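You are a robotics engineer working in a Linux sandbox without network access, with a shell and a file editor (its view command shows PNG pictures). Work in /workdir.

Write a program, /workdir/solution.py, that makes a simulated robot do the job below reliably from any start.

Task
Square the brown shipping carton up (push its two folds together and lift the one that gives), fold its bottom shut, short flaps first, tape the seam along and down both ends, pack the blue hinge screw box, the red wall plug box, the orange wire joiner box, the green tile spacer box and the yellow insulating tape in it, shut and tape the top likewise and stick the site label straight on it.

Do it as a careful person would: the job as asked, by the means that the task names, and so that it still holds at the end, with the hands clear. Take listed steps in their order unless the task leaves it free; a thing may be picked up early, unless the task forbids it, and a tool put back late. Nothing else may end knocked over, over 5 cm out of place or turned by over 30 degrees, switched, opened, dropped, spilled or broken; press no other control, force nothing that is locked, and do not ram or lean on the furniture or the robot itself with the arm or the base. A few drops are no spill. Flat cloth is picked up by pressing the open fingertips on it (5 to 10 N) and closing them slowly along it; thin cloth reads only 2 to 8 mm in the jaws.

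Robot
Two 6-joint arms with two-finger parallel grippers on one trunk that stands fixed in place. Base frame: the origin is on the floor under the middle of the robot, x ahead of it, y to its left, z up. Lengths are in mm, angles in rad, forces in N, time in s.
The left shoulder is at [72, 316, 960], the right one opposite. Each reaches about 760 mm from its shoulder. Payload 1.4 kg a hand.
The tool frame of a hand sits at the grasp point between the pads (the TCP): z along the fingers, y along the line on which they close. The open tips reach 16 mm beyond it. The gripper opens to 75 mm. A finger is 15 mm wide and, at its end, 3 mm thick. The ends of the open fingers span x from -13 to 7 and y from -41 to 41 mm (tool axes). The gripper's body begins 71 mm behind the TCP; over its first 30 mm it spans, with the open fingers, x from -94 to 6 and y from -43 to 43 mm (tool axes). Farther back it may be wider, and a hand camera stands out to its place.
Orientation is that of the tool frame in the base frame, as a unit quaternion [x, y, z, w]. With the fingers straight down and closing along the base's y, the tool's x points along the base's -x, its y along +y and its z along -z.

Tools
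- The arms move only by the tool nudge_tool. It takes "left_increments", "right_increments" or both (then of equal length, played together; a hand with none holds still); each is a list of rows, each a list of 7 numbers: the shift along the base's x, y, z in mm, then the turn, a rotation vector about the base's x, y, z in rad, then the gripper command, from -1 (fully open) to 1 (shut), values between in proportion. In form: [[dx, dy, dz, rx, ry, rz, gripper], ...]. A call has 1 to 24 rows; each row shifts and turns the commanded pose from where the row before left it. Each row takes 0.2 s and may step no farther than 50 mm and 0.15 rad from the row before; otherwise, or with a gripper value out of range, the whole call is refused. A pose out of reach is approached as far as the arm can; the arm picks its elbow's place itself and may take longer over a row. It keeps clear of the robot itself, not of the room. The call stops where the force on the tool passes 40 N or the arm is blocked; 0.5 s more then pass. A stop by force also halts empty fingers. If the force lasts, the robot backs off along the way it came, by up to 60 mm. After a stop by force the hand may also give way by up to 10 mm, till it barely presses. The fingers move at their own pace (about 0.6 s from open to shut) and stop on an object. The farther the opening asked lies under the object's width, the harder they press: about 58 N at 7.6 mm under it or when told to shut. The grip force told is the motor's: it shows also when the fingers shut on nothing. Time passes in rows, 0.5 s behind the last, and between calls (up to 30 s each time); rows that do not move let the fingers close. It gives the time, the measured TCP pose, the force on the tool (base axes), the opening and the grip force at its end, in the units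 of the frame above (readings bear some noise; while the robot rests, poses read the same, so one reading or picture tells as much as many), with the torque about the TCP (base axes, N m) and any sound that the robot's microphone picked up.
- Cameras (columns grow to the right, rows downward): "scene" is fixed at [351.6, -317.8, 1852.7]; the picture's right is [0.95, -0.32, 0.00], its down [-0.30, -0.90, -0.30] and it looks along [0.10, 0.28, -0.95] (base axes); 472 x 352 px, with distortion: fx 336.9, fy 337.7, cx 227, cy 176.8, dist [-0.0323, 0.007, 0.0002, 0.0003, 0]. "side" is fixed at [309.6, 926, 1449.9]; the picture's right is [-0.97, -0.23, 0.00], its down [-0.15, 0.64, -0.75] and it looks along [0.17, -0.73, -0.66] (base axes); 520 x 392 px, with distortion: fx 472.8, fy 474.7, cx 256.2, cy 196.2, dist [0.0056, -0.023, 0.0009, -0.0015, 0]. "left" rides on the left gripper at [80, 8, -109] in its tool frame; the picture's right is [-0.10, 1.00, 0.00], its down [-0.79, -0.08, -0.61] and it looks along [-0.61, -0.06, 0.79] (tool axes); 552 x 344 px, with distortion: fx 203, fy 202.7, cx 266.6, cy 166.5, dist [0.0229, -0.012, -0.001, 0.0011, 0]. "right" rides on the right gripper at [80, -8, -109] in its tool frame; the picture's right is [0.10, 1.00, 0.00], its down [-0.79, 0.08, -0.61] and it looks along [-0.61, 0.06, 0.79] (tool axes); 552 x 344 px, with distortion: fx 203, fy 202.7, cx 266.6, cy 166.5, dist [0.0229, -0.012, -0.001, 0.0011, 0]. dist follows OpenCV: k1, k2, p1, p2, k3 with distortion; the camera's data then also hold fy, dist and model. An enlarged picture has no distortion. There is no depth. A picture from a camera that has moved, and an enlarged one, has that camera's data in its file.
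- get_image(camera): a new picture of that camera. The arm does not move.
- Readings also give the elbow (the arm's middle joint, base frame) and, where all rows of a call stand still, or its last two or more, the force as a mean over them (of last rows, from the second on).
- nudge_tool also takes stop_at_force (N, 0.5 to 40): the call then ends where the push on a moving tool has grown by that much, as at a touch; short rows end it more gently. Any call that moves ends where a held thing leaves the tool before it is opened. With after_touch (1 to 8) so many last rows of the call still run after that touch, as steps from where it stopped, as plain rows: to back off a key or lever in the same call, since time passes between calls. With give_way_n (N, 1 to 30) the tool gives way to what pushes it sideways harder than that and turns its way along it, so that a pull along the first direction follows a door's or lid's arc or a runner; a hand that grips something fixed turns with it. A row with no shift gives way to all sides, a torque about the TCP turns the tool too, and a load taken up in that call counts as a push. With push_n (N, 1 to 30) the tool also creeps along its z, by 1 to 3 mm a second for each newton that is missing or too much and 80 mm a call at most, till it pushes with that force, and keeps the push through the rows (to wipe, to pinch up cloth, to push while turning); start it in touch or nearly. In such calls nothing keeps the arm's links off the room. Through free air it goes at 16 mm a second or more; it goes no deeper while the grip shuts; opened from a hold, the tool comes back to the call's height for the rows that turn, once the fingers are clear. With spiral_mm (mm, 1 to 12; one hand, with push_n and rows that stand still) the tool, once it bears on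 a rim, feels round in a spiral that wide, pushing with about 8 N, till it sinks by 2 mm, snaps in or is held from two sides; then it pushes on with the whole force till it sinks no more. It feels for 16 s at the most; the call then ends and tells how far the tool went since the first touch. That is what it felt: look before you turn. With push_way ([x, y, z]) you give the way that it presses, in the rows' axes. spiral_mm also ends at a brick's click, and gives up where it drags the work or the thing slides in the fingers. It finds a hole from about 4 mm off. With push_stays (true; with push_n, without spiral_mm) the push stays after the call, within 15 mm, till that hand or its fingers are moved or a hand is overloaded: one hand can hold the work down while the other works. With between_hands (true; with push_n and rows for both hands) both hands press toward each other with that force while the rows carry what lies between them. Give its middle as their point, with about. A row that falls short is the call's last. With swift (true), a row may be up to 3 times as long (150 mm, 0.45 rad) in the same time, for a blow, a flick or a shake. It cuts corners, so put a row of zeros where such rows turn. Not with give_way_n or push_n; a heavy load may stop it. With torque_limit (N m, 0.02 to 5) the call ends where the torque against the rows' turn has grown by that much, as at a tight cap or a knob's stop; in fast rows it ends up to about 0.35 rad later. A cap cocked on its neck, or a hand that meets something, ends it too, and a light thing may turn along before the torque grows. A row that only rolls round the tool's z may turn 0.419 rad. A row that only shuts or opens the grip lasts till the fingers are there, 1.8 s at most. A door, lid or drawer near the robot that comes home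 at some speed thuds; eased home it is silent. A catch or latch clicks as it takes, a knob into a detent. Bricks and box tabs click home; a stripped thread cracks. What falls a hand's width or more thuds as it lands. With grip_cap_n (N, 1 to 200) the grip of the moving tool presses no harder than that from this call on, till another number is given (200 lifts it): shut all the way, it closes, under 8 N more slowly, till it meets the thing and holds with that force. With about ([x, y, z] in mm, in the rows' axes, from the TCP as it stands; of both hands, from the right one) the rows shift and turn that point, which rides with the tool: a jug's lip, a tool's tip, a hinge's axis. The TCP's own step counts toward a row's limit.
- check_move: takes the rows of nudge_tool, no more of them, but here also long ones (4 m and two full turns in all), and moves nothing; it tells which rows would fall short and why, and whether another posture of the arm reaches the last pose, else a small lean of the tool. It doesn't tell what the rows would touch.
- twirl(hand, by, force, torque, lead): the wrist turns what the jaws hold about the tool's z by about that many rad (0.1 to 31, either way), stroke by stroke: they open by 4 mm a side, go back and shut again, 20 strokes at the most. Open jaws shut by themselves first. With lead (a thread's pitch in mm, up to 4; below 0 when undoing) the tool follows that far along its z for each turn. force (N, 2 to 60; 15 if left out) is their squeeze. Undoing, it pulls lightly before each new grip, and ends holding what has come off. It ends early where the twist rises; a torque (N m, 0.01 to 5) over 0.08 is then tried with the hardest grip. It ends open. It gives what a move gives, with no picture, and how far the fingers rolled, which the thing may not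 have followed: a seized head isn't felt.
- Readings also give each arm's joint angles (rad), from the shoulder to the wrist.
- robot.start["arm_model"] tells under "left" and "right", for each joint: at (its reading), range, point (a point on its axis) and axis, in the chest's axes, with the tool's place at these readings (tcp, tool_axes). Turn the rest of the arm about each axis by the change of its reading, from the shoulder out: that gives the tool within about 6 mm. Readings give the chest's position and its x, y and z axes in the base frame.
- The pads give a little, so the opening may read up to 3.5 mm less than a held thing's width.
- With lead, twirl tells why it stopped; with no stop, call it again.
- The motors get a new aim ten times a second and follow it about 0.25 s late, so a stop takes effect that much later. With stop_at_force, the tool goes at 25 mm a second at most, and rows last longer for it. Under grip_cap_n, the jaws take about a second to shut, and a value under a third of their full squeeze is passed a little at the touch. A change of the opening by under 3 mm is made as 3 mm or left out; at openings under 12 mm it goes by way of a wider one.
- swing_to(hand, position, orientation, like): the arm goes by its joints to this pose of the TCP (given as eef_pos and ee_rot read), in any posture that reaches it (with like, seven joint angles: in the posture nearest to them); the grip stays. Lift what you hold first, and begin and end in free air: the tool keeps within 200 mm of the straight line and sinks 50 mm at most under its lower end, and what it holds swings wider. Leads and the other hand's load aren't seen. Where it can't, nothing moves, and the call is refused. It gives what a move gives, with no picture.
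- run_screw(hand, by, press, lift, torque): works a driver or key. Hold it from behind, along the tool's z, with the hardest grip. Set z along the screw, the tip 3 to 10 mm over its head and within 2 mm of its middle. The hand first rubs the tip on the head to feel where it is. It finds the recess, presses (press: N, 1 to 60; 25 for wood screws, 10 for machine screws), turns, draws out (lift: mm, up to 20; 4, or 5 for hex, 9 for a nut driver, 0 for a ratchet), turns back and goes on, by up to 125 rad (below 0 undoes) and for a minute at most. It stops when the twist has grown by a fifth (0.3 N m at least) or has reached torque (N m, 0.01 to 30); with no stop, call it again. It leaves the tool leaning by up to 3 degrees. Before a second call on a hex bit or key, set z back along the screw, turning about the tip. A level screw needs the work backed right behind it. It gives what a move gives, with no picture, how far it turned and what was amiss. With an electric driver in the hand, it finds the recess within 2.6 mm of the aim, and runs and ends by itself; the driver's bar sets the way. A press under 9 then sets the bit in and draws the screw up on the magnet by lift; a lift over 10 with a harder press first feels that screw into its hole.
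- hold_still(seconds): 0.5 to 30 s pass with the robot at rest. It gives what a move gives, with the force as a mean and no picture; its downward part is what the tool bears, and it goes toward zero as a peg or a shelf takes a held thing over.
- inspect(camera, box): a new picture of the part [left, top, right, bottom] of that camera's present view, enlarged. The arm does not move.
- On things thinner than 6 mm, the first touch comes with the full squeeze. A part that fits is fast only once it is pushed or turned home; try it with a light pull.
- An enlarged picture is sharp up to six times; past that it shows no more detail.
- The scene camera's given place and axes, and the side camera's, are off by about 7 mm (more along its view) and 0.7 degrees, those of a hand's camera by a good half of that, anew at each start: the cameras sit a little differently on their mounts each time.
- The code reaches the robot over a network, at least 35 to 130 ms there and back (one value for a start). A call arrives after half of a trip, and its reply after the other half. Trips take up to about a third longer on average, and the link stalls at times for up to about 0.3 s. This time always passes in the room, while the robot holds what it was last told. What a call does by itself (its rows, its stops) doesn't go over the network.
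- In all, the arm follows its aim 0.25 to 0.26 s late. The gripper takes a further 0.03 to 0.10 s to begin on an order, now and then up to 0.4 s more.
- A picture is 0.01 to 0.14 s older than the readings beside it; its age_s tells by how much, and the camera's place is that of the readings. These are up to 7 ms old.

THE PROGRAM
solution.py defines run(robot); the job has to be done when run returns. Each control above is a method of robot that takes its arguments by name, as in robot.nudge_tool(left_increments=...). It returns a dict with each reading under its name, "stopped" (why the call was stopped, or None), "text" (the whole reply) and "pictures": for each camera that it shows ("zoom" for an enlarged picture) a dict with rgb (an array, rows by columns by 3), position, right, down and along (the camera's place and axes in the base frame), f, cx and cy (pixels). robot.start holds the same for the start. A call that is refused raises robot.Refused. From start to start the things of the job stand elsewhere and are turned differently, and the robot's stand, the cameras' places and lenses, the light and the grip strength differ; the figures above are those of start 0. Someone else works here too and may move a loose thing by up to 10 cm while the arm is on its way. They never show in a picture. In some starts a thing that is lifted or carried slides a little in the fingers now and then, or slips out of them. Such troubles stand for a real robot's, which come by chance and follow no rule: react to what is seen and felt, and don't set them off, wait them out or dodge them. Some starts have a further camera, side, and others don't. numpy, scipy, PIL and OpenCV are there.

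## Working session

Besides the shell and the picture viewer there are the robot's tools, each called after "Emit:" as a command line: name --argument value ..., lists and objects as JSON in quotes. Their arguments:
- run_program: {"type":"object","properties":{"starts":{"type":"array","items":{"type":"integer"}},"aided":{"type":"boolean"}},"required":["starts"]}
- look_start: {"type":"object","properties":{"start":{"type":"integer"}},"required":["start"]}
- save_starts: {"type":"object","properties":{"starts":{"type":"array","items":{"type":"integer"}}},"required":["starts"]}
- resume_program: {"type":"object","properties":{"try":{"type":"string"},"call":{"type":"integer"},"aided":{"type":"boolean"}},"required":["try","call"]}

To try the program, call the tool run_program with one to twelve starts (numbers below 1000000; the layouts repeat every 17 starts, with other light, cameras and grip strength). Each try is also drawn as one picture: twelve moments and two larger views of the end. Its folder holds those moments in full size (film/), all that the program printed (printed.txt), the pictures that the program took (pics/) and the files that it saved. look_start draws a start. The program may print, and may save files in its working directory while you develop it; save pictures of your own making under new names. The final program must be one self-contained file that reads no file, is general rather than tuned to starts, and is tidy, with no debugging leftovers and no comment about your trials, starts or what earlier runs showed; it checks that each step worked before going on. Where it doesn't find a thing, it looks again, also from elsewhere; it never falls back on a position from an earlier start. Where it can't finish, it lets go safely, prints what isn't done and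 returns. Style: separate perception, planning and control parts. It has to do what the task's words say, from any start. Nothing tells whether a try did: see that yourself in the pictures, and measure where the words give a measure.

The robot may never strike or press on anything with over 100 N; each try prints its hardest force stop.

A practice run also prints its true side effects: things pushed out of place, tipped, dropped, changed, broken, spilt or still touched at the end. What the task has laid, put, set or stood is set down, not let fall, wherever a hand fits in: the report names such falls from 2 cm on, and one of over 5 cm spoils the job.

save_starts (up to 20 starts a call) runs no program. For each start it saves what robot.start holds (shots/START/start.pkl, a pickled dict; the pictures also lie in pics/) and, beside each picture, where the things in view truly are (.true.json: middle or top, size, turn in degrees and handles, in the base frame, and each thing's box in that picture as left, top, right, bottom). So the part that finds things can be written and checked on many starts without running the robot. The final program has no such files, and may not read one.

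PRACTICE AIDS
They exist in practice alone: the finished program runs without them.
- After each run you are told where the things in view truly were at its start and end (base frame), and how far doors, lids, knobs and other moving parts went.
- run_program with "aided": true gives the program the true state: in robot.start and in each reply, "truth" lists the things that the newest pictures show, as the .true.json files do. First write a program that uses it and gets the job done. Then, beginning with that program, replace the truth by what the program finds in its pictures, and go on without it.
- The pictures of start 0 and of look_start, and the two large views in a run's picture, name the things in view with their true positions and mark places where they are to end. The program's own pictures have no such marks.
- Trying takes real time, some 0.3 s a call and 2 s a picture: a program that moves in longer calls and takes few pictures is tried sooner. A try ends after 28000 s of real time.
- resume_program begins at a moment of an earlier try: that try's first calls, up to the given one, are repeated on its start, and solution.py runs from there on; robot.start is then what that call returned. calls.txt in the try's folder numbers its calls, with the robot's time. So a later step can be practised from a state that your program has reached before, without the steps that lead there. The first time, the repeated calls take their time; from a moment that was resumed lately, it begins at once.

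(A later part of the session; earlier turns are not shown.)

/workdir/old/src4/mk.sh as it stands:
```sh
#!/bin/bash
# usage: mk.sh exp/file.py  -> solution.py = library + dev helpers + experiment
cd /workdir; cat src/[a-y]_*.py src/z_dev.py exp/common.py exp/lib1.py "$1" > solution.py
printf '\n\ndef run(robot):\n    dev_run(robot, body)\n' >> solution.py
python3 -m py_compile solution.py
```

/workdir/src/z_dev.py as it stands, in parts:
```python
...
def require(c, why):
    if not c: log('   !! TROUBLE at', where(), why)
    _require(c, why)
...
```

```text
truly, at the start (base frame, mm): brown shipping carton middle [381.0, 43.0, 742.0], turned -83.0 degrees; blue hinge screw box middle [375.0, 400.0, 759.0], turned -103.0 degrees; brown shipping carton inside top [337.0, 38.0, 828.0], turned -83.0 degrees; red wall plug box middle [339.0, 281.0, 760.0], turned -111.0 degrees; orange wire joiner box middle [573.0, 176.0, 758.0], turned 96.0 degrees; green tile spacer box middle [454.0, 230.0, 757.0], turned 12.0 degrees; yellow insulating tape middle [524.0, 382.0, 749.0], turned 116.0 degrees; site label middle [334.0, -505.0, 815.0], turned -113.0 degrees; brown shipping carton back bottom flap middle [308.0, -137.0, 752.0], turned to 0.0 degrees (shut 90.0, open 0.0); brown shipping carton back wall middle [401.0, -126.0, 752.0], turned to 178.0 degrees (shut 90.0, open 0.0); brown shipping carton front bottom flap middle [288.0, 32.0, 742.0], turned to 0.0 degrees (shut 90.0, open 0.0); brown shipping carton left bottom flap middle [288.0, 67.0, 749.0], turned to 0.0 degrees (shut 90.0, open 0.0); brown shipping carton left wall middle [377.0, 78.0, 749.0], turned to 2.0 degrees (shut 90.0, open 0.0); brown shipping carton back top flap middle [495.0, -114.0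, 752.0], turned to 0.0 degrees (shut 90.0, open 0.0); brown shipping carton front top flap middle [474.0, 54.0, 742.0], turned to 0.0 degrees (shut 90.0, open 0.0); brown shipping carton left top flap middle [466.0, 89.0, 749.0], turned to 0.0 degrees (shut 90.0, open 0.0)
truly, at the end (base frame, mm): brown shipping carton middle [347.0, -147.0, 876.0], turned -87.0 degrees; blue hinge screw box middle [375.0, 403.0, 759.0], turned -104.0 degrees; brown shipping carton inside top [434.0, -143.0, 921.0], turned -87.0 degrees; red wall plug box middle [301.0, 298.0, 760.0], turned -84.0 degrees; orange wire joiner box middle [652.0, 181.0, 758.0], turned 94.0 degrees; green tile spacer box middle [484.0, 264.0, 757.0], turned -10.0 degrees; yellow insulating tape middle [524.0, 382.0, 749.0], turned 116.0 degrees; site label middle [334.0, -505.0, 815.0], turned -113.0 degrees; red tape gun middle [353.0, 325.0, 803.0], turned -29.0 degrees; brown shipping carton left wall middle [429.0, -24.0, 876.0], turned to 87.8 degrees (shut 90.0, open 0.0); brown shipping carton left top flap middle [429.0, -24.0, 787.0], turned to -0.1 degrees (shut 90.0, open 0.0); brown shipping carton left bottom flap middle [429.0, -67.0, 923.0], turned to 89.9 degrees (shut 90.0, open 0.0); brown shipping carton front bottom flap middle [390.0, -145.0, 927.0], turned to 90.1 degrees (shut 90.0, open 0.0); brown shipping carton front top flap middle [348.0, -147.0, 783.0], turned to 0.7 degrees (shut 90.0, open 0.0); brown shipping carton back bottom flap middle [478.0, -147.0, 927.0], turned to 90.1 degrees (shut 90.0, open 0.0); brown shipping carton back wall middle [521.0, -145.0, 876.0], turned to 92.2 degrees (shut 90.0, open 0.0)
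truly, parts that move: brown shipping carton back bottom flap turns from 90 (shut) to 0 (open) degrees: 0 at the start, -12.8 to 90.3 on the way, 90.1 at the end; brown shipping carton back wall turns from 90 (shut) to 0 (open) degrees: 178 at the start, 45 to 178 on the way, 92.2 at the end; brown shipping carton front bottom flap turns from 90 (shut) to 0 (open) degrees: 0 at the start, -0.1 to 90.3 on the way, 90.1 at the end; brown shipping carton left bottom flap turns from 90 (shut) to 0 (open) degrees: 0 at the start, 0 to 122.8 on the way, 89.9 at the end; brown shipping carton left wall turns from 90 (shut) to 0 (open) degrees: 2 at the start, 2 to 89.2 on the way, 87.8 at the end; brown shipping carton back top flap turns from 90 (shut) to 0 (open) degrees: 0 at the start, -1 to 1.6 on the way, 1 at the end; brown shipping carton front top flap turns from 90 (shut) to 0 (open) degrees: 0 at the start, 0 to 2.8 on the way, 0.7 at the end; brown shipping carton left top flap turns from 90 (shut) to 0 (open) degrees: 0 at the start, -0.3 to 0 on the way, -0.1 at the end
gave up at 10 taping the bottom there is no way to move the tape gun from where it lies

start 143: the program ran to its end; ended at 1288 s after 1007 calls; force stops 0; side effects: px tape was dropped, not set down; px screws was dropped, not set down; px plugs was dropped, not set down; blue hinge screw box was let fall 14 cm into its place; red wall plug box was let fall 8 cm into its place; orange wire joiner box was let fall 3 cm into its place; picture: runs/108_start143/film.png
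truly, at the start (base frame, mm): brown shipping carton middle [463.0, 18.0, 742.0], turned -107.0 degrees; blue hinge screw box middle [353.0, 404.0, 759.0], turned 166.0 degrees; brown shipping carton inside top [421.0, 31.0, 828.0], turned -107.0 degrees; red wall plug box middle [424.0, 232.0, 760.0], turned -176.0 degrees; orange wire joiner box middle [457.0, 330.0, 758.0], turned 107.0 degrees; green tile spacer box middle [617.0, 207.0, 757.0], turned -137.0 degrees; yellow insulating tape middle [557.0, 375.0, 749.0], turned -154.0 degrees; site label middle [349.0, -523.0, 815.0], turned -104.0 degrees; brown shipping carton back bottom flap middle [324.0, -117.0, 752.0], turned to 0.0 degrees (shut 90.0, open 0.0); brown shipping carton back wall middle [413.0, -144.0, 752.0], turned to 178.0 degrees (shut 90.0, open 0.0); brown shipping carton front bottom flap middle [373.0, 46.0, 742.0], turned to 0.0 degrees (shut 90.0, open 0.0); brown shipping carton left bottom flap middle [387.0, 78.0, 749.0], turned to 0.0 degrees (shut 90.0, open 0.0); brown shipping carton back top flap middle [503.0, -172.0, 752.0], turned to 0.0 degrees (shut 90.0, open 0.0); brown shipping carton left wall middle [473.0, 52.0, 749.0], turned to 2.0 degrees (shut 90.0, open 0.0); brown shipping carton front top flap middle [553.0, -9.0, 742.0], turned to 0.0 degrees (shut 90.0, open 0.0); brown shipping carton left top flap middle [559.0, 25.0, 749.0], turned to 0.0 degrees (shut 90.0, open 0.0)
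truly, at the end (base frame, mm): brown shipping carton middle [528.0, -15.0, 792.0], turned -90.0 degrees; blue hinge screw box middle [473.0, -34.0, 765.0], turned 78.0 degrees; brown shipping carton inside top [442.0, -15.0, 748.0], turned -90.0 degrees; red wall plug box middle [386.0, -72.0, 775.0], turned 81.0 degrees; orange wire joiner box middle [495.0, 35.0, 784.0], turned -101.0 degrees; green tile spacer box middle [420.0, 19.0, 787.0], turned 90.0 degrees; yellow insulating tape middle [440.0, -102.0, 757.0], turned -170.0 degrees; site label middle [349.0, -523.0, 815.0], turned -104.0 degrees; label feeder middle [374.0, -529.0, 777.0], turned -104.0 degrees; red tape gun middle [498.0, -366.0, 769.0], turned -5.0 degrees
truly, parts that move: brown shipping carton back bottom flap turns from 90 (shut) to 0 (open) degrees: 0 at the start, -12.7 to 90.3 on the way, 90 at the end; brown shipping carton back wall turns from 90 (shut) to 0 (open) degrees: 178 at the start, 45 to 178 on the way, 91.7 at the end; brown shipping carton front bottom flap turns from 90 (shut) to 0 (open) degrees: 0 at the start, -0.1 to 90.3 on the way, 90 at the end; brown shipping carton left bottom flap turns from 90 (shut) to 0 (open) degrees: 0 at the start, 0 to 120.5 on the way, 89.7 at the end; brown shipping carton back top flap turns from 90 (shut) to 0 (open) degrees: 0 at the start, -2.4 to 90.3 on the way, 90.2 at the end; brown shipping carton left wall turns from 90 (shut) to 0 (open) degrees: 2 at the start, 2 to 90.1 on the way, 88.3 at the end; brown shipping carton front top flap turns from 90 (shut) to 0 (open) degrees: 0 at the start, -8.2 to 90.3 on the way, 90.2 at the end; brown shipping carton left top flap turns from 90 (shut) to 0 (open) degrees: 0 at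 the start, 0 to 101.2 on the way, 89.9 at the end
reached the end, cpu 101

start 144: the program ran to its end; ended at 2001 s after 1805 calls; force stops 0; side effects: none; picture: runs/108_start144/film.png
truly, at the start (base frame, mm): brown shipping carton middle [470.0, 0.0, 742.0], turned -90.0 degrees; blue hinge screw box middle [334.0, 324.0, 759.0], turned 128.0 degrees; brown shipping carton inside top [425.0, 0.0, 828.0], turned -90.0 degrees; red wall plug box middle [338.0, 191.0, 760.0], turned 36.0 degrees; orange wire joiner box middle [647.0, 234.0, 758.0], turned 154.0 degrees; green tile spacer box middle [455.0, 246.0, 757.0], turned -9.0 degrees; yellow insulating tape middle [480.0, 332.0, 749.0], turned 23.0 degrees; site label middle [390.0, -515.0, 815.0], turned -90.0 degrees; brown shipping carton back bottom flap middle [376.0, -170.0, 752.0], turned to 0.0 degrees (shut 90.0, open 0.0); brown shipping carton front bottom flap middle [376.0, 0.0, 742.0], turned to 0.0 degrees (shut 90.0, open 0.0); brown shipping carton left bottom flap middle [380.0, 35.0, 749.0], turned to 0.0 degrees (shut 90.0, open 0.0); brown shipping carton back wall middle [470.0, -170.0, 752.0], turned to 178.0 degrees (shut 90.0, open 0.0); brown shipping carton left wall middle [470.0, 35.0, 749.0], turned to 2.0 degrees (shut 90.0, open 0.0); brown shipping carton back top flap middle [564.0, -170.0, 752.0], turned to 0.0 degrees (shut 90.0, open 0.0); brown shipping carton left top flap middle [560.0, 35.0, 749.0], turned to 0.0 degrees (shut 90.0, open 0.0); brown shipping carton front top flap middle [564.0, 0.0, 742.0], turned to 0.0 degrees (shut 90.0, open 0.0)
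truly, at the end (base frame, mm): brown shipping carton middle [350.0, -131.0, 876.0], turned -90.0 degrees; blue hinge screw box middle [334.0, 324.0, 759.0], turned 128.0 degrees; brown shipping carton inside top [437.0, -131.0, 921.0], turned -90.0 degrees; red wall plug box middle [314.0, 228.0, 760.0], turned 69.0 degrees; orange wire joiner box middle [647.0, 234.0, 758.0], turned 154.0 degrees; green tile spacer box middle [464.0, 281.0, 757.0], turned -3.0 degrees; yellow insulating tape middle [480.0, 335.0, 749.0], turned 22.0 degrees; site label middle [390.0, -515.0, 815.0], turned -90.0 degrees; brown shipping carton left wall middle [437.0, -12.0, 876.0], turned to 87.8 degrees (shut 90.0, open 0.0); brown shipping carton left bottom flap middle [435.0, -55.0, 923.0], turned to 89.7 degrees (shut 90.0, open 0.0); brown shipping carton front bottom flap middle [393.0, -131.0, 927.0], turned to 89.7 degrees (shut 90.0, open 0.0); brown shipping carton front top flap middle [351.0, -131.0, 783.0], turned to 0.9 degrees (shut 90.0, open 0.0); brown shipping carton left top flap middle [437.0, -12.0, 787.0], turned to 0.2 degrees (shut 90.0, open 0.0); brown shipping carton back bottom flap middle [480.0, -137.0, 927.0], turned to 89.7 degrees (shut 90.0, open 0.0); brown shipping carton right bottom flap middle [438.0, -213.0, 923.0], turned to 89.7 degrees (shut 90.0, open 0.0); red tape gun middle [384.0, 456.0, 767.0], turned 26.0 degrees
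truly, parts that move: brown shipping carton back bottom flap turns from 90 (shut) to 0 (open) degrees: 0 at the start, -13.8 to 90.3 on the way, 89.7 at the end; brown shipping carton front bottom flap turns from 90 (shut) to 0 (open) degrees: 0 at the start, -0.1 to 90.3 on the way, 89.7 at the end; brown shipping carton left bottom flap turns from 90 (shut) to 0 (open) degrees: 0 at the start, 0 to 119.2 on the way, 89.7 at the end; brown shipping carton back wall turns from 90 (shut) to 0 (open) degrees: 178 at the start, 45 to 178 on the way, 92.2 at the end; brown shipping carton left wall turns from 90 (shut) to 0 (open) degrees: 2 at the start, 2 to 89.5 on the way, 87.8 at the end; brown shipping carton back top flap turns from 90 (shut) to 0 (open) degrees: 0 at the start, -1.8 to 1.3 on the way, 0.5 at the end; brown shipping carton left top flap turns from 90 (shut) to 0 (open) degrees: 0 at the start, 0 to 0.2 on the way, 0.2 at the end; brown shipping carton front top flap turns from 90 (shut) to 0 (open) degrees: 0 at the start, -0.2 to 2.2 on the way, 0.9 at the end
gave up at 10 taping the bottom laying the tape gun in its place did not work

start 145: the program ran to its end; ended at 1844 s after 1457 calls; force stops 0; side effects: px plugs on the floor; picture: runs/108_start145/film.png
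truly, at the start (base frame, mm): brown shipping carton middle [437.0, 26.0, 742.0], turned -83.0 degrees; blue hinge screw box middle [430.0, 354.0, 759.0], turned 91.0 degrees; brown shipping carton inside top [393.0, 20.0, 828.0], turned -83.0 degrees; red wall plug box middle [337.0, 292.0, 760.0], turned -115.0 degrees; orange wire joiner box middle [633.0, 298.0, 758.0], turned 80.0 degrees; green tile spacer box middle [538.0, 265.0, 757.0], turned 119.0 degrees; yellow insulating tape middle [641.0, 445.0, 749.0], turned 59.0 degrees; site label middle [450.0, -507.0, 815.0], turned -78.0 degrees; label feeder middle [476.0, -502.0, 777.0], turned -78.0 degrees; brown shipping carton right bottom flap middle [374.0, -189.0, 745.0], turned to -0.0 degrees (shut 90.0, open 0.0); brown shipping carton back bottom flap middle [366.0, -155.0, 752.0], turned to 0.0 degrees (shut 90.0, open 0.0); red tape gun middle [535.0, -323.0, 769.0], turned -9.0 degrees; brown shipping carton back wall middle [459.0, -143.0, 752.0], turned to 178.0 degrees (shut 90.0, open 0.0); brown shipping carton right top flap middle [553.0, -166.0, 745.0], turned to -0.0 degrees (shut 90.0, open 0.0); brown shipping carton back top flap middle [552.0, -131.0, 752.0], turned to 0.0 degrees (shut 90.0, open 0.0)
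truly, at the end (base frame, mm): 
truly, parts that move: brown shipping carton right bottom flap turns from 90 (shut) to 0 (open) degrees: -0 at the start, -0 to 120.9 on the way, 90 at the end; brown shipping carton back bottom flap turns from 90 (shut) to 0 (open) degrees: 0 at the start, -12.4 to 90.3 on the way, 90.2 at the end; brown shipping carton back wall turns from 90 (shut) to 0 (open) degrees: 178 at the start, 45 to 178 on the way, 91.8 at the end; brown shipping carton right top flap turns from 90 (shut) to 0 (open) degrees: -0 at the start, -0 to -0 on the way, 0 at the end; brown shipping carton back top flap turns from 90 (shut) to 0 (open) degrees: 0 at the start, -1.4 to 0.4 on the way, -0.8 at the end; brown shipping carton left wall turns from 90 (shut) to 0 (open) degrees: 2 at the start, 2 to 89.4 on the way, 88.2 at the end; brown shipping carton left top flap turns from 90 (shut) to 0 (open) degrees: 0 at the start, 0 to 0 on the way, 0 at the end; brown shipping carton left bottom flap turns from 90 (shut) to 0 (open) degrees: 0 at the start, 0 to 119.7 on the way, 90 at the end
gave up at 10 taping the bottom laying the tape gun in its place did not work

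start 146: the program ran to its end; ended at 1950 s after 1621 calls; force stops 0; side effects: px joiners was dropped, not set down; orange wire joiner box was let fall 19 cm into its place; yellow insulating tape was let fall 2 cm into its place; picture: runs/108_start146/film.png
truly, at the start (base frame, mm): brown shipping carton middle [435.0, -19.0, 742.0], turned -99.0 degrees; blue hinge screw box middle [531.0, 406.0, 759.0], turned 177.0 degrees; brown shipping carton inside top [391.0, -12.0, 828.0], turned -99.0 degrees; red wall plug box middle [316.0, 202.0, 760.0], turned -4.0 degrees; orange wire joiner box middle [426.0, 370.0, 758.0], turned 85.0 degrees; green tile spacer box middle [559.0, 227.0, 757.0], turned 108.0 degrees; yellow insulating tape middle [271.0, 311.0, 749.0], turned -108.0 degrees; site label middle [373.0, -534.0, 815.0], turned -115.0 degrees; red tape gun middle [390.0, -395.0, 769.0], turned 0.0 degrees; label feeder middle [397.0, -545.0, 777.0], turned -115.0 degrees; brown shipping carton left bottom flap middle [352.0, 30.0, 749.0], turned to 0.0 degrees (shut 90.0, open 0.0); brown shipping carton left wall middle [441.0, 16.0, 749.0], turned to 2.0 degrees (shut 90.0, open 0.0); brown shipping carton front bottom flap middle [343.0, -4.0, 742.0], turned to 0.0 degrees (shut 90.0, open 0.0); brown shipping carton right bottom flap middle [314.0, -207.0, 745.0], turned to -0.0 degrees (shut 90.0, open 0.0); brown shipping carton right wall middle [403.0, -221.0, 745.0], turned to 2.0 degrees (shut 90.0, open 0.0); brown shipping carton back bottom flap middle [316.0, -172.0, 752.0], turned to 0.0 degrees (shut 90.0, open 0.0)
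truly, at the end (base frame, mm): brown shipping carton middle [526.0, -14.0, 792.0], turned -91.0 degrees; blue hinge screw box middle [615.0, 155.0, 785.0], turned -63.0 degrees; brown shipping carton inside top [439.0, -12.0, 748.0], turned -91.0 degrees; red wall plug box middle [410.0, -75.0, 767.0], turned -93.0 degrees; orange wire joiner box middle [500.0, -1.0, 770.0], turned 82.0 degrees; green tile spacer box middle [404.0, 29.0, 774.0], turned 93.0 degrees; yellow insulating tape middle [469.0, -68.0, 775.0], turned -106.0 degrees; site label middle [373.0, -534.0, 815.0], turned -115.0 degrees; label feeder middle [397.0, -545.0, 777.0], turned -115.0 degrees; red tape gun middle [394.0, -408.0, 769.0], turned 1.0 degrees
truly, parts that move: brown shipping carton left bottom flap turns from 90 (shut) to 0 (open) degrees: 0 at the start, -0.1 to 120.6 on the way, 89.7 at the end; brown shipping carton left wall turns from 90 (shut) to 0 (open) degrees: 2 at the start, 2 to 89.9 on the way, 88.7 at the end; brown shipping carton front bottom flap turns from 90 (shut) to 0 (open) degrees: 0 at the start, -0.1 to 90.3 on the way, 90 at the end; brown shipping carton right bottom flap turns from 90 (shut) to 0 (open) degrees: -0 at the start, -0 to 122.2 on the way, 89.7 at the end; brown shipping carton right wall turns from 90 (shut) to 0 (open) degrees: 2 at the start, 2 to 135 on the way, 88.7 at the end; brown shipping carton back bottom flap turns from 90 (shut) to 0 (open) degrees: 0 at the start, -13.5 to 90.3 on the way, 90 at the end; brown shipping carton back wall turns from 90 (shut) to 0 (open) degrees: 178 at the start, 45 to 178 on the way, 91.3 at the end; brown shipping carton back top flap turns from 90 (shut) to 0 (open) degrees: 0 at the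 start, -1.3 to 90.3 on the way, 90.2 at the end
gave up packing the blue hinge screw box the blue hinge screw box is not to be made out from the hand
reached the end, cpu 199

start 148: the program ran to its end; ended at 1711 s after 1385 calls; force stops 0; side effects: px screws was dropped, not set down; blue hinge screw box was let fall 22 cm into its place; picture: runs/108_start148/film.png
truly, at the start (base frame, mm): brown shipping carton middle [377.0, 121.0, 742.0], turned -75.0 degrees; blue hinge screw box middle [359.0, 471.0, 759.0], turned 131.0 degrees; brown shipping carton inside top [334.0, 110.0, 828.0], turned -75.0 degrees; red wall plug box middle [513.0, 355.0, 760.0], turned -79.0 degrees; orange wire joiner box middle [508.0, 530.0, 758.0], turned 128.0 degrees; green tile spacer box middle [638.0, 459.0, 757.0], turned -112.0 degrees; yellow insulating tape middle [354.0, 373.0, 749.0], turned 176.0 degrees; site label middle [490.0, -396.0, 815.0], turned -81.0 degrees; brown shipping carton back bottom flap middle [329.0, -67.0, 752.0], turned to 0.0 degrees (shut 90.0, open 0.0); brown shipping carton front bottom flap middle [286.0, 97.0, 742.0], turned to 0.0 degrees (shut 90.0, open 0.0); brown shipping carton left bottom flap middle [281.0, 132.0, 749.0], turned to 0.0 degrees (shut 90.0, open 0.0); brown shipping carton back wall middle [420.0, -44.0, 752.0], turned to 178.0 degrees (shut 90.0, open 0.0); brown shipping carton left wall middle [368.0, 155.0, 749.0], turned to 2.0 degrees (shut 90.0, open 0.0); brown shipping carton back top flap middle [511.0, -20.0, 752.0], turned to 0.0 degrees (shut 90.0, open 0.0); brown shipping carton front top flap middle [468.0, 144.0, 742.0], turned to 0.0 degrees (shut 90.0, open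 0.0); brown shipping carton left top flap middle [456.0, 177.0, 749.0], turned to 0.0 degrees (shut 90.0, open 0.0)
truly, at the end (base frame, mm): brown shipping carton middle [522.0, -14.0, 792.0], turned -87.0 degrees; blue hinge screw box middle [474.0, -24.0, 772.0], turned 46.0 degrees; brown shipping carton inside top [435.0, -19.0, 748.0], turned -87.0 degrees; red wall plug box middle [400.0, -43.0, 774.0], turned 88.0 degrees; orange wire joiner box middle [469.0, 73.0, 785.0], turned -88.0 degrees; green tile spacer box middle [393.0, 50.0, 790.0], turned 92.0 degrees; yellow insulating tape middle [442.0, -55.0, 810.0], turned 137.0 degrees; site label middle [490.0, -396.0, 815.0], turned -81.0 degrees; label feeder middle [515.0, -392.0, 777.0], turned -81.0 degrees
truly, parts that move: brown shipping carton back bottom flap turns from 90 (shut) to 0 (open) degrees: 0 at the start, -12.3 to 90.3 on the way, 90 at the end; brown shipping carton front bottom flap turns from 90 (shut) to 0 (open) degrees: 0 at the start, -0.1 to 90.3 on the way, 90 at the end; brown shipping carton left bottom flap turns from 90 (shut) to 0 (open) degrees: 0 at the start, -0.5 to 121.1 on the way, 89.7 at the end; brown shipping carton back wall turns from 90 (shut) to 0 (open) degrees: 178 at the start, 45 to 178 on the way, 89 at the end; brown shipping carton left wall turns from 90 (shut) to 0 (open) degrees: 2 at the start, 2 to 91 on the way, 91 at the end; brown shipping carton back top flap turns from 90 (shut) to 0 (open) degrees: 0 at the start, -1 to 90.3 on the way, 90.1 at the end; brown shipping carton front top flap turns from 90 (shut) to 0 (open) degrees: 0 at the start, -9.3 to 90.3 on the way, 90 at the end; brown shipping carton left top flap turns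 from 90 (shut) to 0 (open) degrees: 0 at the start, -0.5 to 95.1 on the way, 89.8 at the end
reached the end, cpu 122
```

```bash
cd /workdir; for s in 136 137 138 139 140 141 142 143 144 145 146 148; do echo "-- $s"; grep -B1 "INJECTED SLIP" runs/108_start$s/log.txt | head -1 | cut -c1-48 | tr '\n' ' '; awk '/INJECTED SLIP/{on=1} /^== 11/{on=0} on' runs/108_start$s/log.txt | grep "GUN\|CARRY\|PUSH\|MAKE WAY\|TROUBLE" | sed 's/^ *//; s/ fresh//; s/GUN //; s/!! TROUBLE at //; s/yaw //; s/tilt /t/' | uniq -c | sed 's/^ *1 //; s/^ *//' | head -12 | tr '\n' '|' | cut -c1-620; echo; done
```

```text
-- 136
#316 tape_left_half:16 R(457 39 1238) e(-5 14 44 dropped (433 63 1173) 89.0 t87 old|NOT SEEN, true (433 63 1173) 89.0 t87 old|MAKE WAY (440 115)|NOT SEEN, true (433 63 1173) 89.0 t87 old|MAKE WAY (440 -145)|NOT SEEN, true (433 63 1173) 89.0 t87 old|MAKE WAY (440 115)|NOT SEEN, true (433 63 1173) 89.0 t87 old|MAKE WAY (440 -145)|NOT SEEN, true (433 63 1173) 89.0 t87 old|MAKE WAY (440 115)|NOT SEEN, true (433 63 1173) 89.0 t87 old|

-- 137

-- 138
#315 tape_left_half:10 R(455 -211 1269) e(-13 -2 dropped (444 -250 1213) 93.0 t91 old|seen (310 -162 763) -23 r180 true (308 -159 761) -23.0 t176|PUSH -> (350 -231 763)|seen (371 -262 763) -23 r180 true (369 -259 761) -24.0 t176|CARRY (-45 0 -4) 62.0 roll 180 -> (440 -280 773) -60 270|seen (450 -248 777) -68 r270 true (451 -240 772) -69.0 t90|CARRY (0 -4 -0) 74.0 roll 270 -> (560 -440 769) -90 0|seen (553 -450 769) -91 r0 true (558 -439 769) -91.0 t0|CARRY (18 -0 4) 62.0 roll 0 -> (335 -366 769) -7 0|seen (331 -367 769) -5 r0 true (331 -366 769) -6.0 t0|seen (332 -368 769) -5 r0 true (331 -366 769) -6.0 t0|seen (336 -374 769) -6 r0 true (336 -373 769) -6.0 t0|

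-- 139

-- 140
#285 tape_right_half:10 R(455 -148 1154) e(1 4 2 dropped (440 -129 1119) 96.0 t91|seen (487 -255 769) -1 r0 true (479 -254 769) -1.0 t0|seen (488 -256 769) -1 r0 true (479 -254 769) -1.0 t0|seen (487 -256 769) -1 r0 true (478 -253 769) -1.0 t0|

-- 141

-- 142
#323 tape_left_half:15 R(440 86 1237) e(-1 13 32 dropped (423 107 1160) 71.0 t85 old|viewpoint:16 the right hand has no place to look from|seen (305 376 826) -47 r270 true (294 383 823) -48.0 t90 old|viewpoint:16 the right hand has no place to look from|seen (305 375 828) -48 r270 true (294 383 823) -48.0 t90|viewpoint:16 the right hand has no place to look from|seen (304 378 826) -48 r270 true (294 383 823) -48.0 t90|seen (304 377 827) -48 r270 true (294 383 823) -48.0 t90|seen (304 377 825) -47 r270 true (294 383 823) -48.0 t90|viewpoint:16 the right hand has no place to look from|seen (305 373 829) -47 r270 true (294 383 823) -48.0 t90|viewpoint:16 the right

-- 143

-- 144
#302 tape_left_half:15 R(436 109 1236) e(-6 26 2 dropped (421 134 1146) 65.0 t85 old|NOT SEEN, true (293 430 758) 27.0 t175|MAKE WAY (440 115)|NOT SEEN, true (293 430 758) 27.0 t175|MAKE WAY (440 -145)|viewpoint:16 the right hand has no place to look from|seen (298 430 768) 26 r180 true (293 430 758) 26.0 t175 old|2 viewpoint:16 the right hand has no place to look from|seen (301 433 763) 24 r180 true (293 430 758) 26.0 t175 old|NOT SEEN, true (293 430 758) 26.0 t175 old|MAKE WAY (440 115)|NOT SEEN, true (293 430 758) 26.0 t175|

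-- 145
#309 tape_left_half:11 R(411 173 1179) e(-1 -5 3 dropped (401 174 1126) 12.0 t79 old|4 viewpoint:16 the right hand has no place to look from|NOT SEEN, true (401 174 1126) 12.0 t79 old|MAKE WAY (440 115)|4 viewpoint:16 the right hand has no place to look from|NOT SEEN, true (401 174 1126) 12.0 t79 old|MAKE WAY (440 -145)|4 viewpoint:16 the right hand has no place to look from|NOT SEEN, true (401 174 1126) 12.0 t79 old|MAKE WAY (440 115)|3 viewpoint:16 the right hand has no place to look from|NOT SEEN, true (401 174 1126) 12.0 t79 old|

-- 146
#313 tape_left_half:9 R(543 -460 1054) e(98 -182 dropped (538 -440 1038) 85.0 t89|2 seen (298 -419 769) 1 r0 true (298 -423 769) 1.0 t0|seen (300 -422 769) 1 r0 true (301 -426 769) 1.0 t0|

-- 148
```

```bash
cd /workdir && ls && wc -l src/*.py && ls runs | tail -14 && cat cfg.sh mk.sh
```

```text
__pycache__
bak
br
cfg.sh
cs.py
dry.py
exp
lg
lint.py
log.txt
mk.sh
old
ov
ovw.sh
pics
pt.py
pv.py
rep.py
runs
sheet.py
shots
solution.py
src
start0
v
   173 src/a_geom.py
   126 src/b_robot.py
   150 src/c_things.py
   117 src/d_camera.py
   211 src/e_find.py
   135 src/f_edges.py
   109 src/g_calib.py
    63 src/h_eyes.py
   142 src/j_route.py
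   463 src/k_poses.py
   139 src/m_arms.py
   131 src/n_work.py
   787 src/p_steps.py
    58 src/q_run.py
   187 src/z_dev.py
  2991 total
107_start5
107_start9
108_start136
108_start137
108_start138
108_start139
108_start140
108_start141
108_start142
108_start143
108_start144
108_start145
108_start146
108_start148
#!/bin/bash
# cfg.sh 'python lines' [extra files]: build the dev program with these settings
cd /workdir; echo -e "$1" > exp/cfg.py; shift; for f in "$@"; do cat $f >> exp/cfg.py; done; ./mk.sh dev exp/cfg.py
#!/bin/bash
# mk.sh            -> final solution.py ;  mk.sh dev [extra.py] -> with the development layer
cd /workdir; cat src/[a-y]_*.py > solution.py
if [ "$1" = dev ]; then cat src/z_dev.py $2 >> solution.py; fi
python3 -m py_compile solution.py
```

```bash
cd /workdir && cat src/e_find.py
```

```text
# ======================================================================================
# PERCEPTION: things on the table, by their coloured outlines
# ======================================================================================
Sighting = collections.namedtuple('Sighting', 'pose misfit')
NOT_SEEN = Sighting(None, math.inf)
WELL_SEEN = 3.0  # misfit in mm up to which a sighting is trusted


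def best_of(fits):
    return min((Sighting(*f) for f in fits), key=lambda s: s.misfit, default=NOT_SEEN)


def long_way(patch):
    _, (a, b), angle = cv2.minAreaRect(patch)
    return angle if a > b else angle + 90


def find_goods(chart, goods):
    """Tries the full colour and a paler one, for faces that glare. A box on its side is given as if it lay flat, and is handled so."""
    (length, width, height), (low, high, saturation) = goods.size, goods.colour
    shape = np.vstack([ring((0, 0, s * height / 2), length / 2) for s in (-1, 1)]) if goods.round else corners(goods.size)
    patches = [p for share in (1, 0.75) for p in chart.patches(chart.coloured(low, high, share * saturation), 0.3 * length * width)[:5]]

    def resting(axes):
        points, turns = shape @ axes.T, vec(0) if goods.round else vec(0, -35, 35, 90)
        plane = Pose((TABLE_Z + points[:, 2].max()) * Z)
        return best_of(chart.fit([(points, p)], plane, long_way(p) + turns) for p in patches if cv2.contourArea(p) < 4.5 * length * width)

    flat = resting(np.eye(3))
    if goods.round or flat.misfit < 1 or not flat.pose:
        return flat
    side, end = resting(ON_SIDE), resting(ON_END)
    return best_of([flat, (side.pose.moved((height - width) / 2 * Z), 1.3 * side.misfit), (end.pose * Pose(R=ON_END), 1.3 * end.misfit)])


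def shows_goods(view, carton, goods):
    """Whether a thing's colour shows inside the open carton."""
    chart = Chart([view], carton.pose.p[:2] - 130, carton.pose.p[:2] + 130, TABLE_Z + 45)
    patches = chart.patches(chart.coloured(*goods.colour), 0.15 * goods.size[0] * goods.size[1])
    return any(carton.covers(np.append(patch.mean(0), 0)) for patch in patches)


def find_gun_by_hub(chart):
    """The gun that lies on its plate, by its red handle and its red hub, which may glare."""
    low, high, saturation = GUN_RED
    fits = []
    for share in (1, 0.7, 0.4):
        for handle, hub in itertools.permutations(chart.patches(chart.coloured(low, high, share * saturation), 1500, close=1.5)[:6], 2):
            way = np.subtract(cv2.minAreaRect(hub)[0], cv2.minAreaRect(handle)[0])
            if 0.7 < norm(way) / norm(HUB[:2]) < 1.6:
                pairs = [(corners(HANDLE_TOP), handle), (ring(HUB, HUB_RADIUS), hub)]
                fits.append(chart.fit(pairs, Pose(GUN_Z * Z), [deg(math.atan2(way[1], way[0])) - 11]))
    return best_of(fits)


def gun_colours(chart):
    """How well each spot agrees with the gun's red and with its tape's brown; what is grey may be a finger in the way."""
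    warmth = np.log((chart.rgb[..., 0] + 5.0) / (chart.rgb[..., 2] + 5.0))
    warmth = cv2.GaussianBlur(warmth - np.median(np.append(warmth[chart.coloured(8, 35, 30)], 0.25)), (0, 0), 0.8)
    other = np.where(warmth < -0.1, -0.25, -0.7) * chart.rgb.any(2)
    red = np.where(chart.coloured(*GUN_RED[:2], 60), 1.0, other)
    brown = np.where(chart.coloured(8, 24, 30), np.clip(5 * (warmth - 0.3), -0.7, 1), other)
    return [cv2.GaussianBlur(agreement, (0, 0), 1.5 / chart.step) for agreement in (red, brown)]


def gun_overlay(chart, colours, gun):
    """How much of its own colours the gun would cover on the chart, and how much it could."""
    eye = gun.inv() * chart.eye
    parts = sorted(GUN_PARTS, key=lambda part: np.sign(eye[2]) * 9 * part[1][:, 2].mean() - norm(part[1].mean(0) - eye))
    return np.dot(chart.overlay([(colour, gun * points) for colour, points in parts], colours), (1, 0.6))


def climb(score, steps, trials):
    """The numbers, near zero, that score best; `steps` are the first steps to try."""
    simplex = np.vstack([np.zeros(len(steps)), np.diag(steps)])
    options = {'initial_simplex': simplex, 'xatol': 0.3, 'fatol': math.inf, 'maxfev': trials}
    return minimize(lambda x: -score(x), simplex[0], method='Nelder-Mead', options=options).x


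def match_gun(chart, colours, starts):
    """Slides and turns the gun from the best starts till it covers the most of its colours. A start is a pose and the frame to move it in."""
    def covered(gun):
        return gun_overlay(chart, colours, gun)[0]

    def fit(gun, plane):
        def place(x):
            return plane * level_pose(x[0], x[1], 0, x[2]) * plane.inv() * gun

        return place(climb(lambda x: covered(place(x)), (12, 12, 6), 120))

    guns = [fit(*start) for start in sorted(starts, key=lambda start: -covered(start[0]))[:8]]
    for gun in sorted(guns, key=covered, reverse=True):
        share = covered(gun) / max(1, gun_overlay(chart, colours, gun)[1])
        if share > 0.4:
            return Sighting(gun, 10 * (1 - share))
    return NOT_SEEN


def find_fallen_gun(chart):
    """The gun in any way that it can rest on the table, starting from the red patches that may be its handle."""
    colours, starts = gun_colours(chart), []
    for handle, turn, rest in itertools.product(chart.patches(colours[RED] > 0, 900, close=1.5)[:5], (0, 180), GUN_RESTS):
        middle = cv2.minAreaRect(handle)[0]
        gun = level_pose(*middle, 0, long_way(handle) + turn) * resting_gun(*rest)
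        for _ in range(3):
            gun = gun.moved(np.append(middle - chart.shadow(gun.p), 0))
        starts.append((gun, Pose(gun * (60 * X))))
    return match_gun(chart, colours, starts)


def find_gun(chart):
    found = find_gun_by_hub(chart)
    return found if found.misfit < WELL_SEEN else best_of([found, find_fallen_gun(chart)])


def raised_guns(gun, eye):
    """Poses in which the gun's handle and its roll would show from the eye where they do now, but at other heights."""
    ends = gun * np.array([0 * X, HUB * (1, 1, 0)])
    for heights in itertools.product(range(20, 260, 25), repeat=2):
        handle, hub = eye + (ends - eye) * ((TABLE_Z + vec(*heights) - eye[2]) / (ends[:, 2] - eye[2]))[:, None]
        x, y, z = hub - handle
        for roll in range(0, 360, 45) if abs(norm(hub - handle) - norm(HUB[:2])) < 25 else ():
            yield Pose(handle, rot(Z, deg(math.atan2(y, x))) @ rot(Y, -deg(math.atan2(z, math.hypot(x, y)))) @ rot(X, roll) @ rot(Z, -12))


def find_leaning_gun(charts):
    """The gun however it lies, even on something, from charts that are seen from different places."""
    colours = [gun_colours(chart) for chart in charts]

    def overlays(gun):
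        return np.array([gun_overlay(*seen, gun) for seen in zip(charts, colours)]).T

    def share(gun):
        covered, most = overlays(gun)
        return np.mean(covered / (most + 200))

    def fit(gun):
        def place(x):
            return gun * Pose(60 * X) * Pose(x[:3], exp_rot(np.radians(x[3:]))) * Pose(-60 * X)

        def score(x):
            return np.mean(overlays(place(x))[0] / (most + 200)) - max(0, TABLE_Z - (place(x) * GUN_HULL)[:, 2].min()) / 200

        most = overlays(gun)[1]
        return place(climb(score, (10, 10, 10, 15, 6, 6), 250))

    rough = [(find_gun(chart).pose, chart.eye) for chart in charts]
    starts = [start for gun, eye in rough if gun for start in sorted([gun, *raised_guns(gun, eye)], key=share)[-3:]]
    if not starts:
        return NOT_SEEN
    gun = fit(max(map(fit, starts), key=share))
    return Sighting(gun, 10 * (1 - share(gun)))


def find_held_gun(chart, expected):
    """The gun seen edge on; it can have slid and turned only in the plane between the fingers."""
    guns = [expected.turned(rot(expected.R[:, 1], turn), expected * (-30 * X)) for turn in (-20, 0, 20)]
    return match_gun(chart, gun_colours(chart), [(gun, gun * Pose(100 * X, rot(X, 90))) for gun in guns])


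def white_patches(chart, area):
    """The light patches that are nearest to that area."""
    blue = cv2.GaussianBlur(chart.rgb[..., 2], (0, 0), 0.8)
    patches = [p for level in range(70, 250, 15) for p in chart.patches(blue > level, 0.6 * area, close=4, thin=7)]
    return sorted(patches, key=lambda p: abs(cv2.contourArea(p) - area))[:8]


def find_label(chart):
    """The white label, on a chart at its own height; its free end is the one toward the robot."""
    shape = corners(vec(*LABEL) - (3, 3, 0))
    return best_of(chart.fit([(shape, p)], Pose(chart.z * Z), [wrap(long_way(p), 180)]) for p in white_patches(chart, LABEL[0] * LABEL[1]))


def find_hanging_label(chart, plane):
    """The label that hangs from the fingers, about in line with a frame at the height of its free end."""
    return best_of(chart.fit([(hanging_label(droop), p)], plane, [0])
                   for p in white_patches(chart, 0.6 * LABEL[0] * LABEL[1]) for droop in range(25, 90, 10))


def find_board(chart):
    """The middle of the white instruction board's foot, x pointing behind it."""
    blue = chart.rgb[..., 2]
    table, fits = np.median(blue[chart.coloured(8, 35, 30)]), []
    for level in (1.2, 1.35, 1.5, 1.7):
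        for patch in chart.patches((blue > level * table) & (chart.points[..., 0] > 480), 25000, close=6, thin=16):
            outline = cv2.approxPolyDP(patch, 5, True)[:, 0].astype(float)
            sides = [(a, b) for a, b in zip(outline, np.roll(outline, 1, 0)) if abs(b[1] - a[1]) > 200]
            for a, b in sorted(sides, key=lambda s: s[0][0] + s[1][0])[:1]:
                yaw = wrap(deg(math.atan2(a[0] - b[0], b[1] - a[1])), 180)
                fits.append((level_pose(*(a + b) / 2, TABLE_Z, yaw), abs(norm(b - a) - 405) / 15))
    return best_of(fits)


def tape_cells(K, hand):
    """Middles of the 20 mm lengths of tape that a hand's half of the carton needs: along the seam, and down the end."""
    s = SIDE[hand]
    return K * np.array([(0, s * y, TOP) for y in range(10, 120, 20)]), K * np.array([(0, s * END, TOP - z) for z in (12, 30, 48)])


def shows_tape(view, K, cells):
    """Whether every cell differs in hue or gloss from the bare card to either side of it."""
    along = unit(cells[1] - cells[0])

    def colours(across):
        points = cells[:, None] + np.array([x * K.R[:, 0] + t * along for x in across for t in (-3, 0, 3)])
        return np.median(np.log(view.sample(points)[0] + 5.0), 1)

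    red, green, blue = (colours((-15, -12, -9, 9, 12, 15)) - (colours((34, 37, 40)) + colours((-34, -37, -40))) / 2).T
    return bool(np.all(np.abs(red - green) + 0.5 * np.abs(green - blue) + 0.25 * np.abs(green) > 0.06))
```

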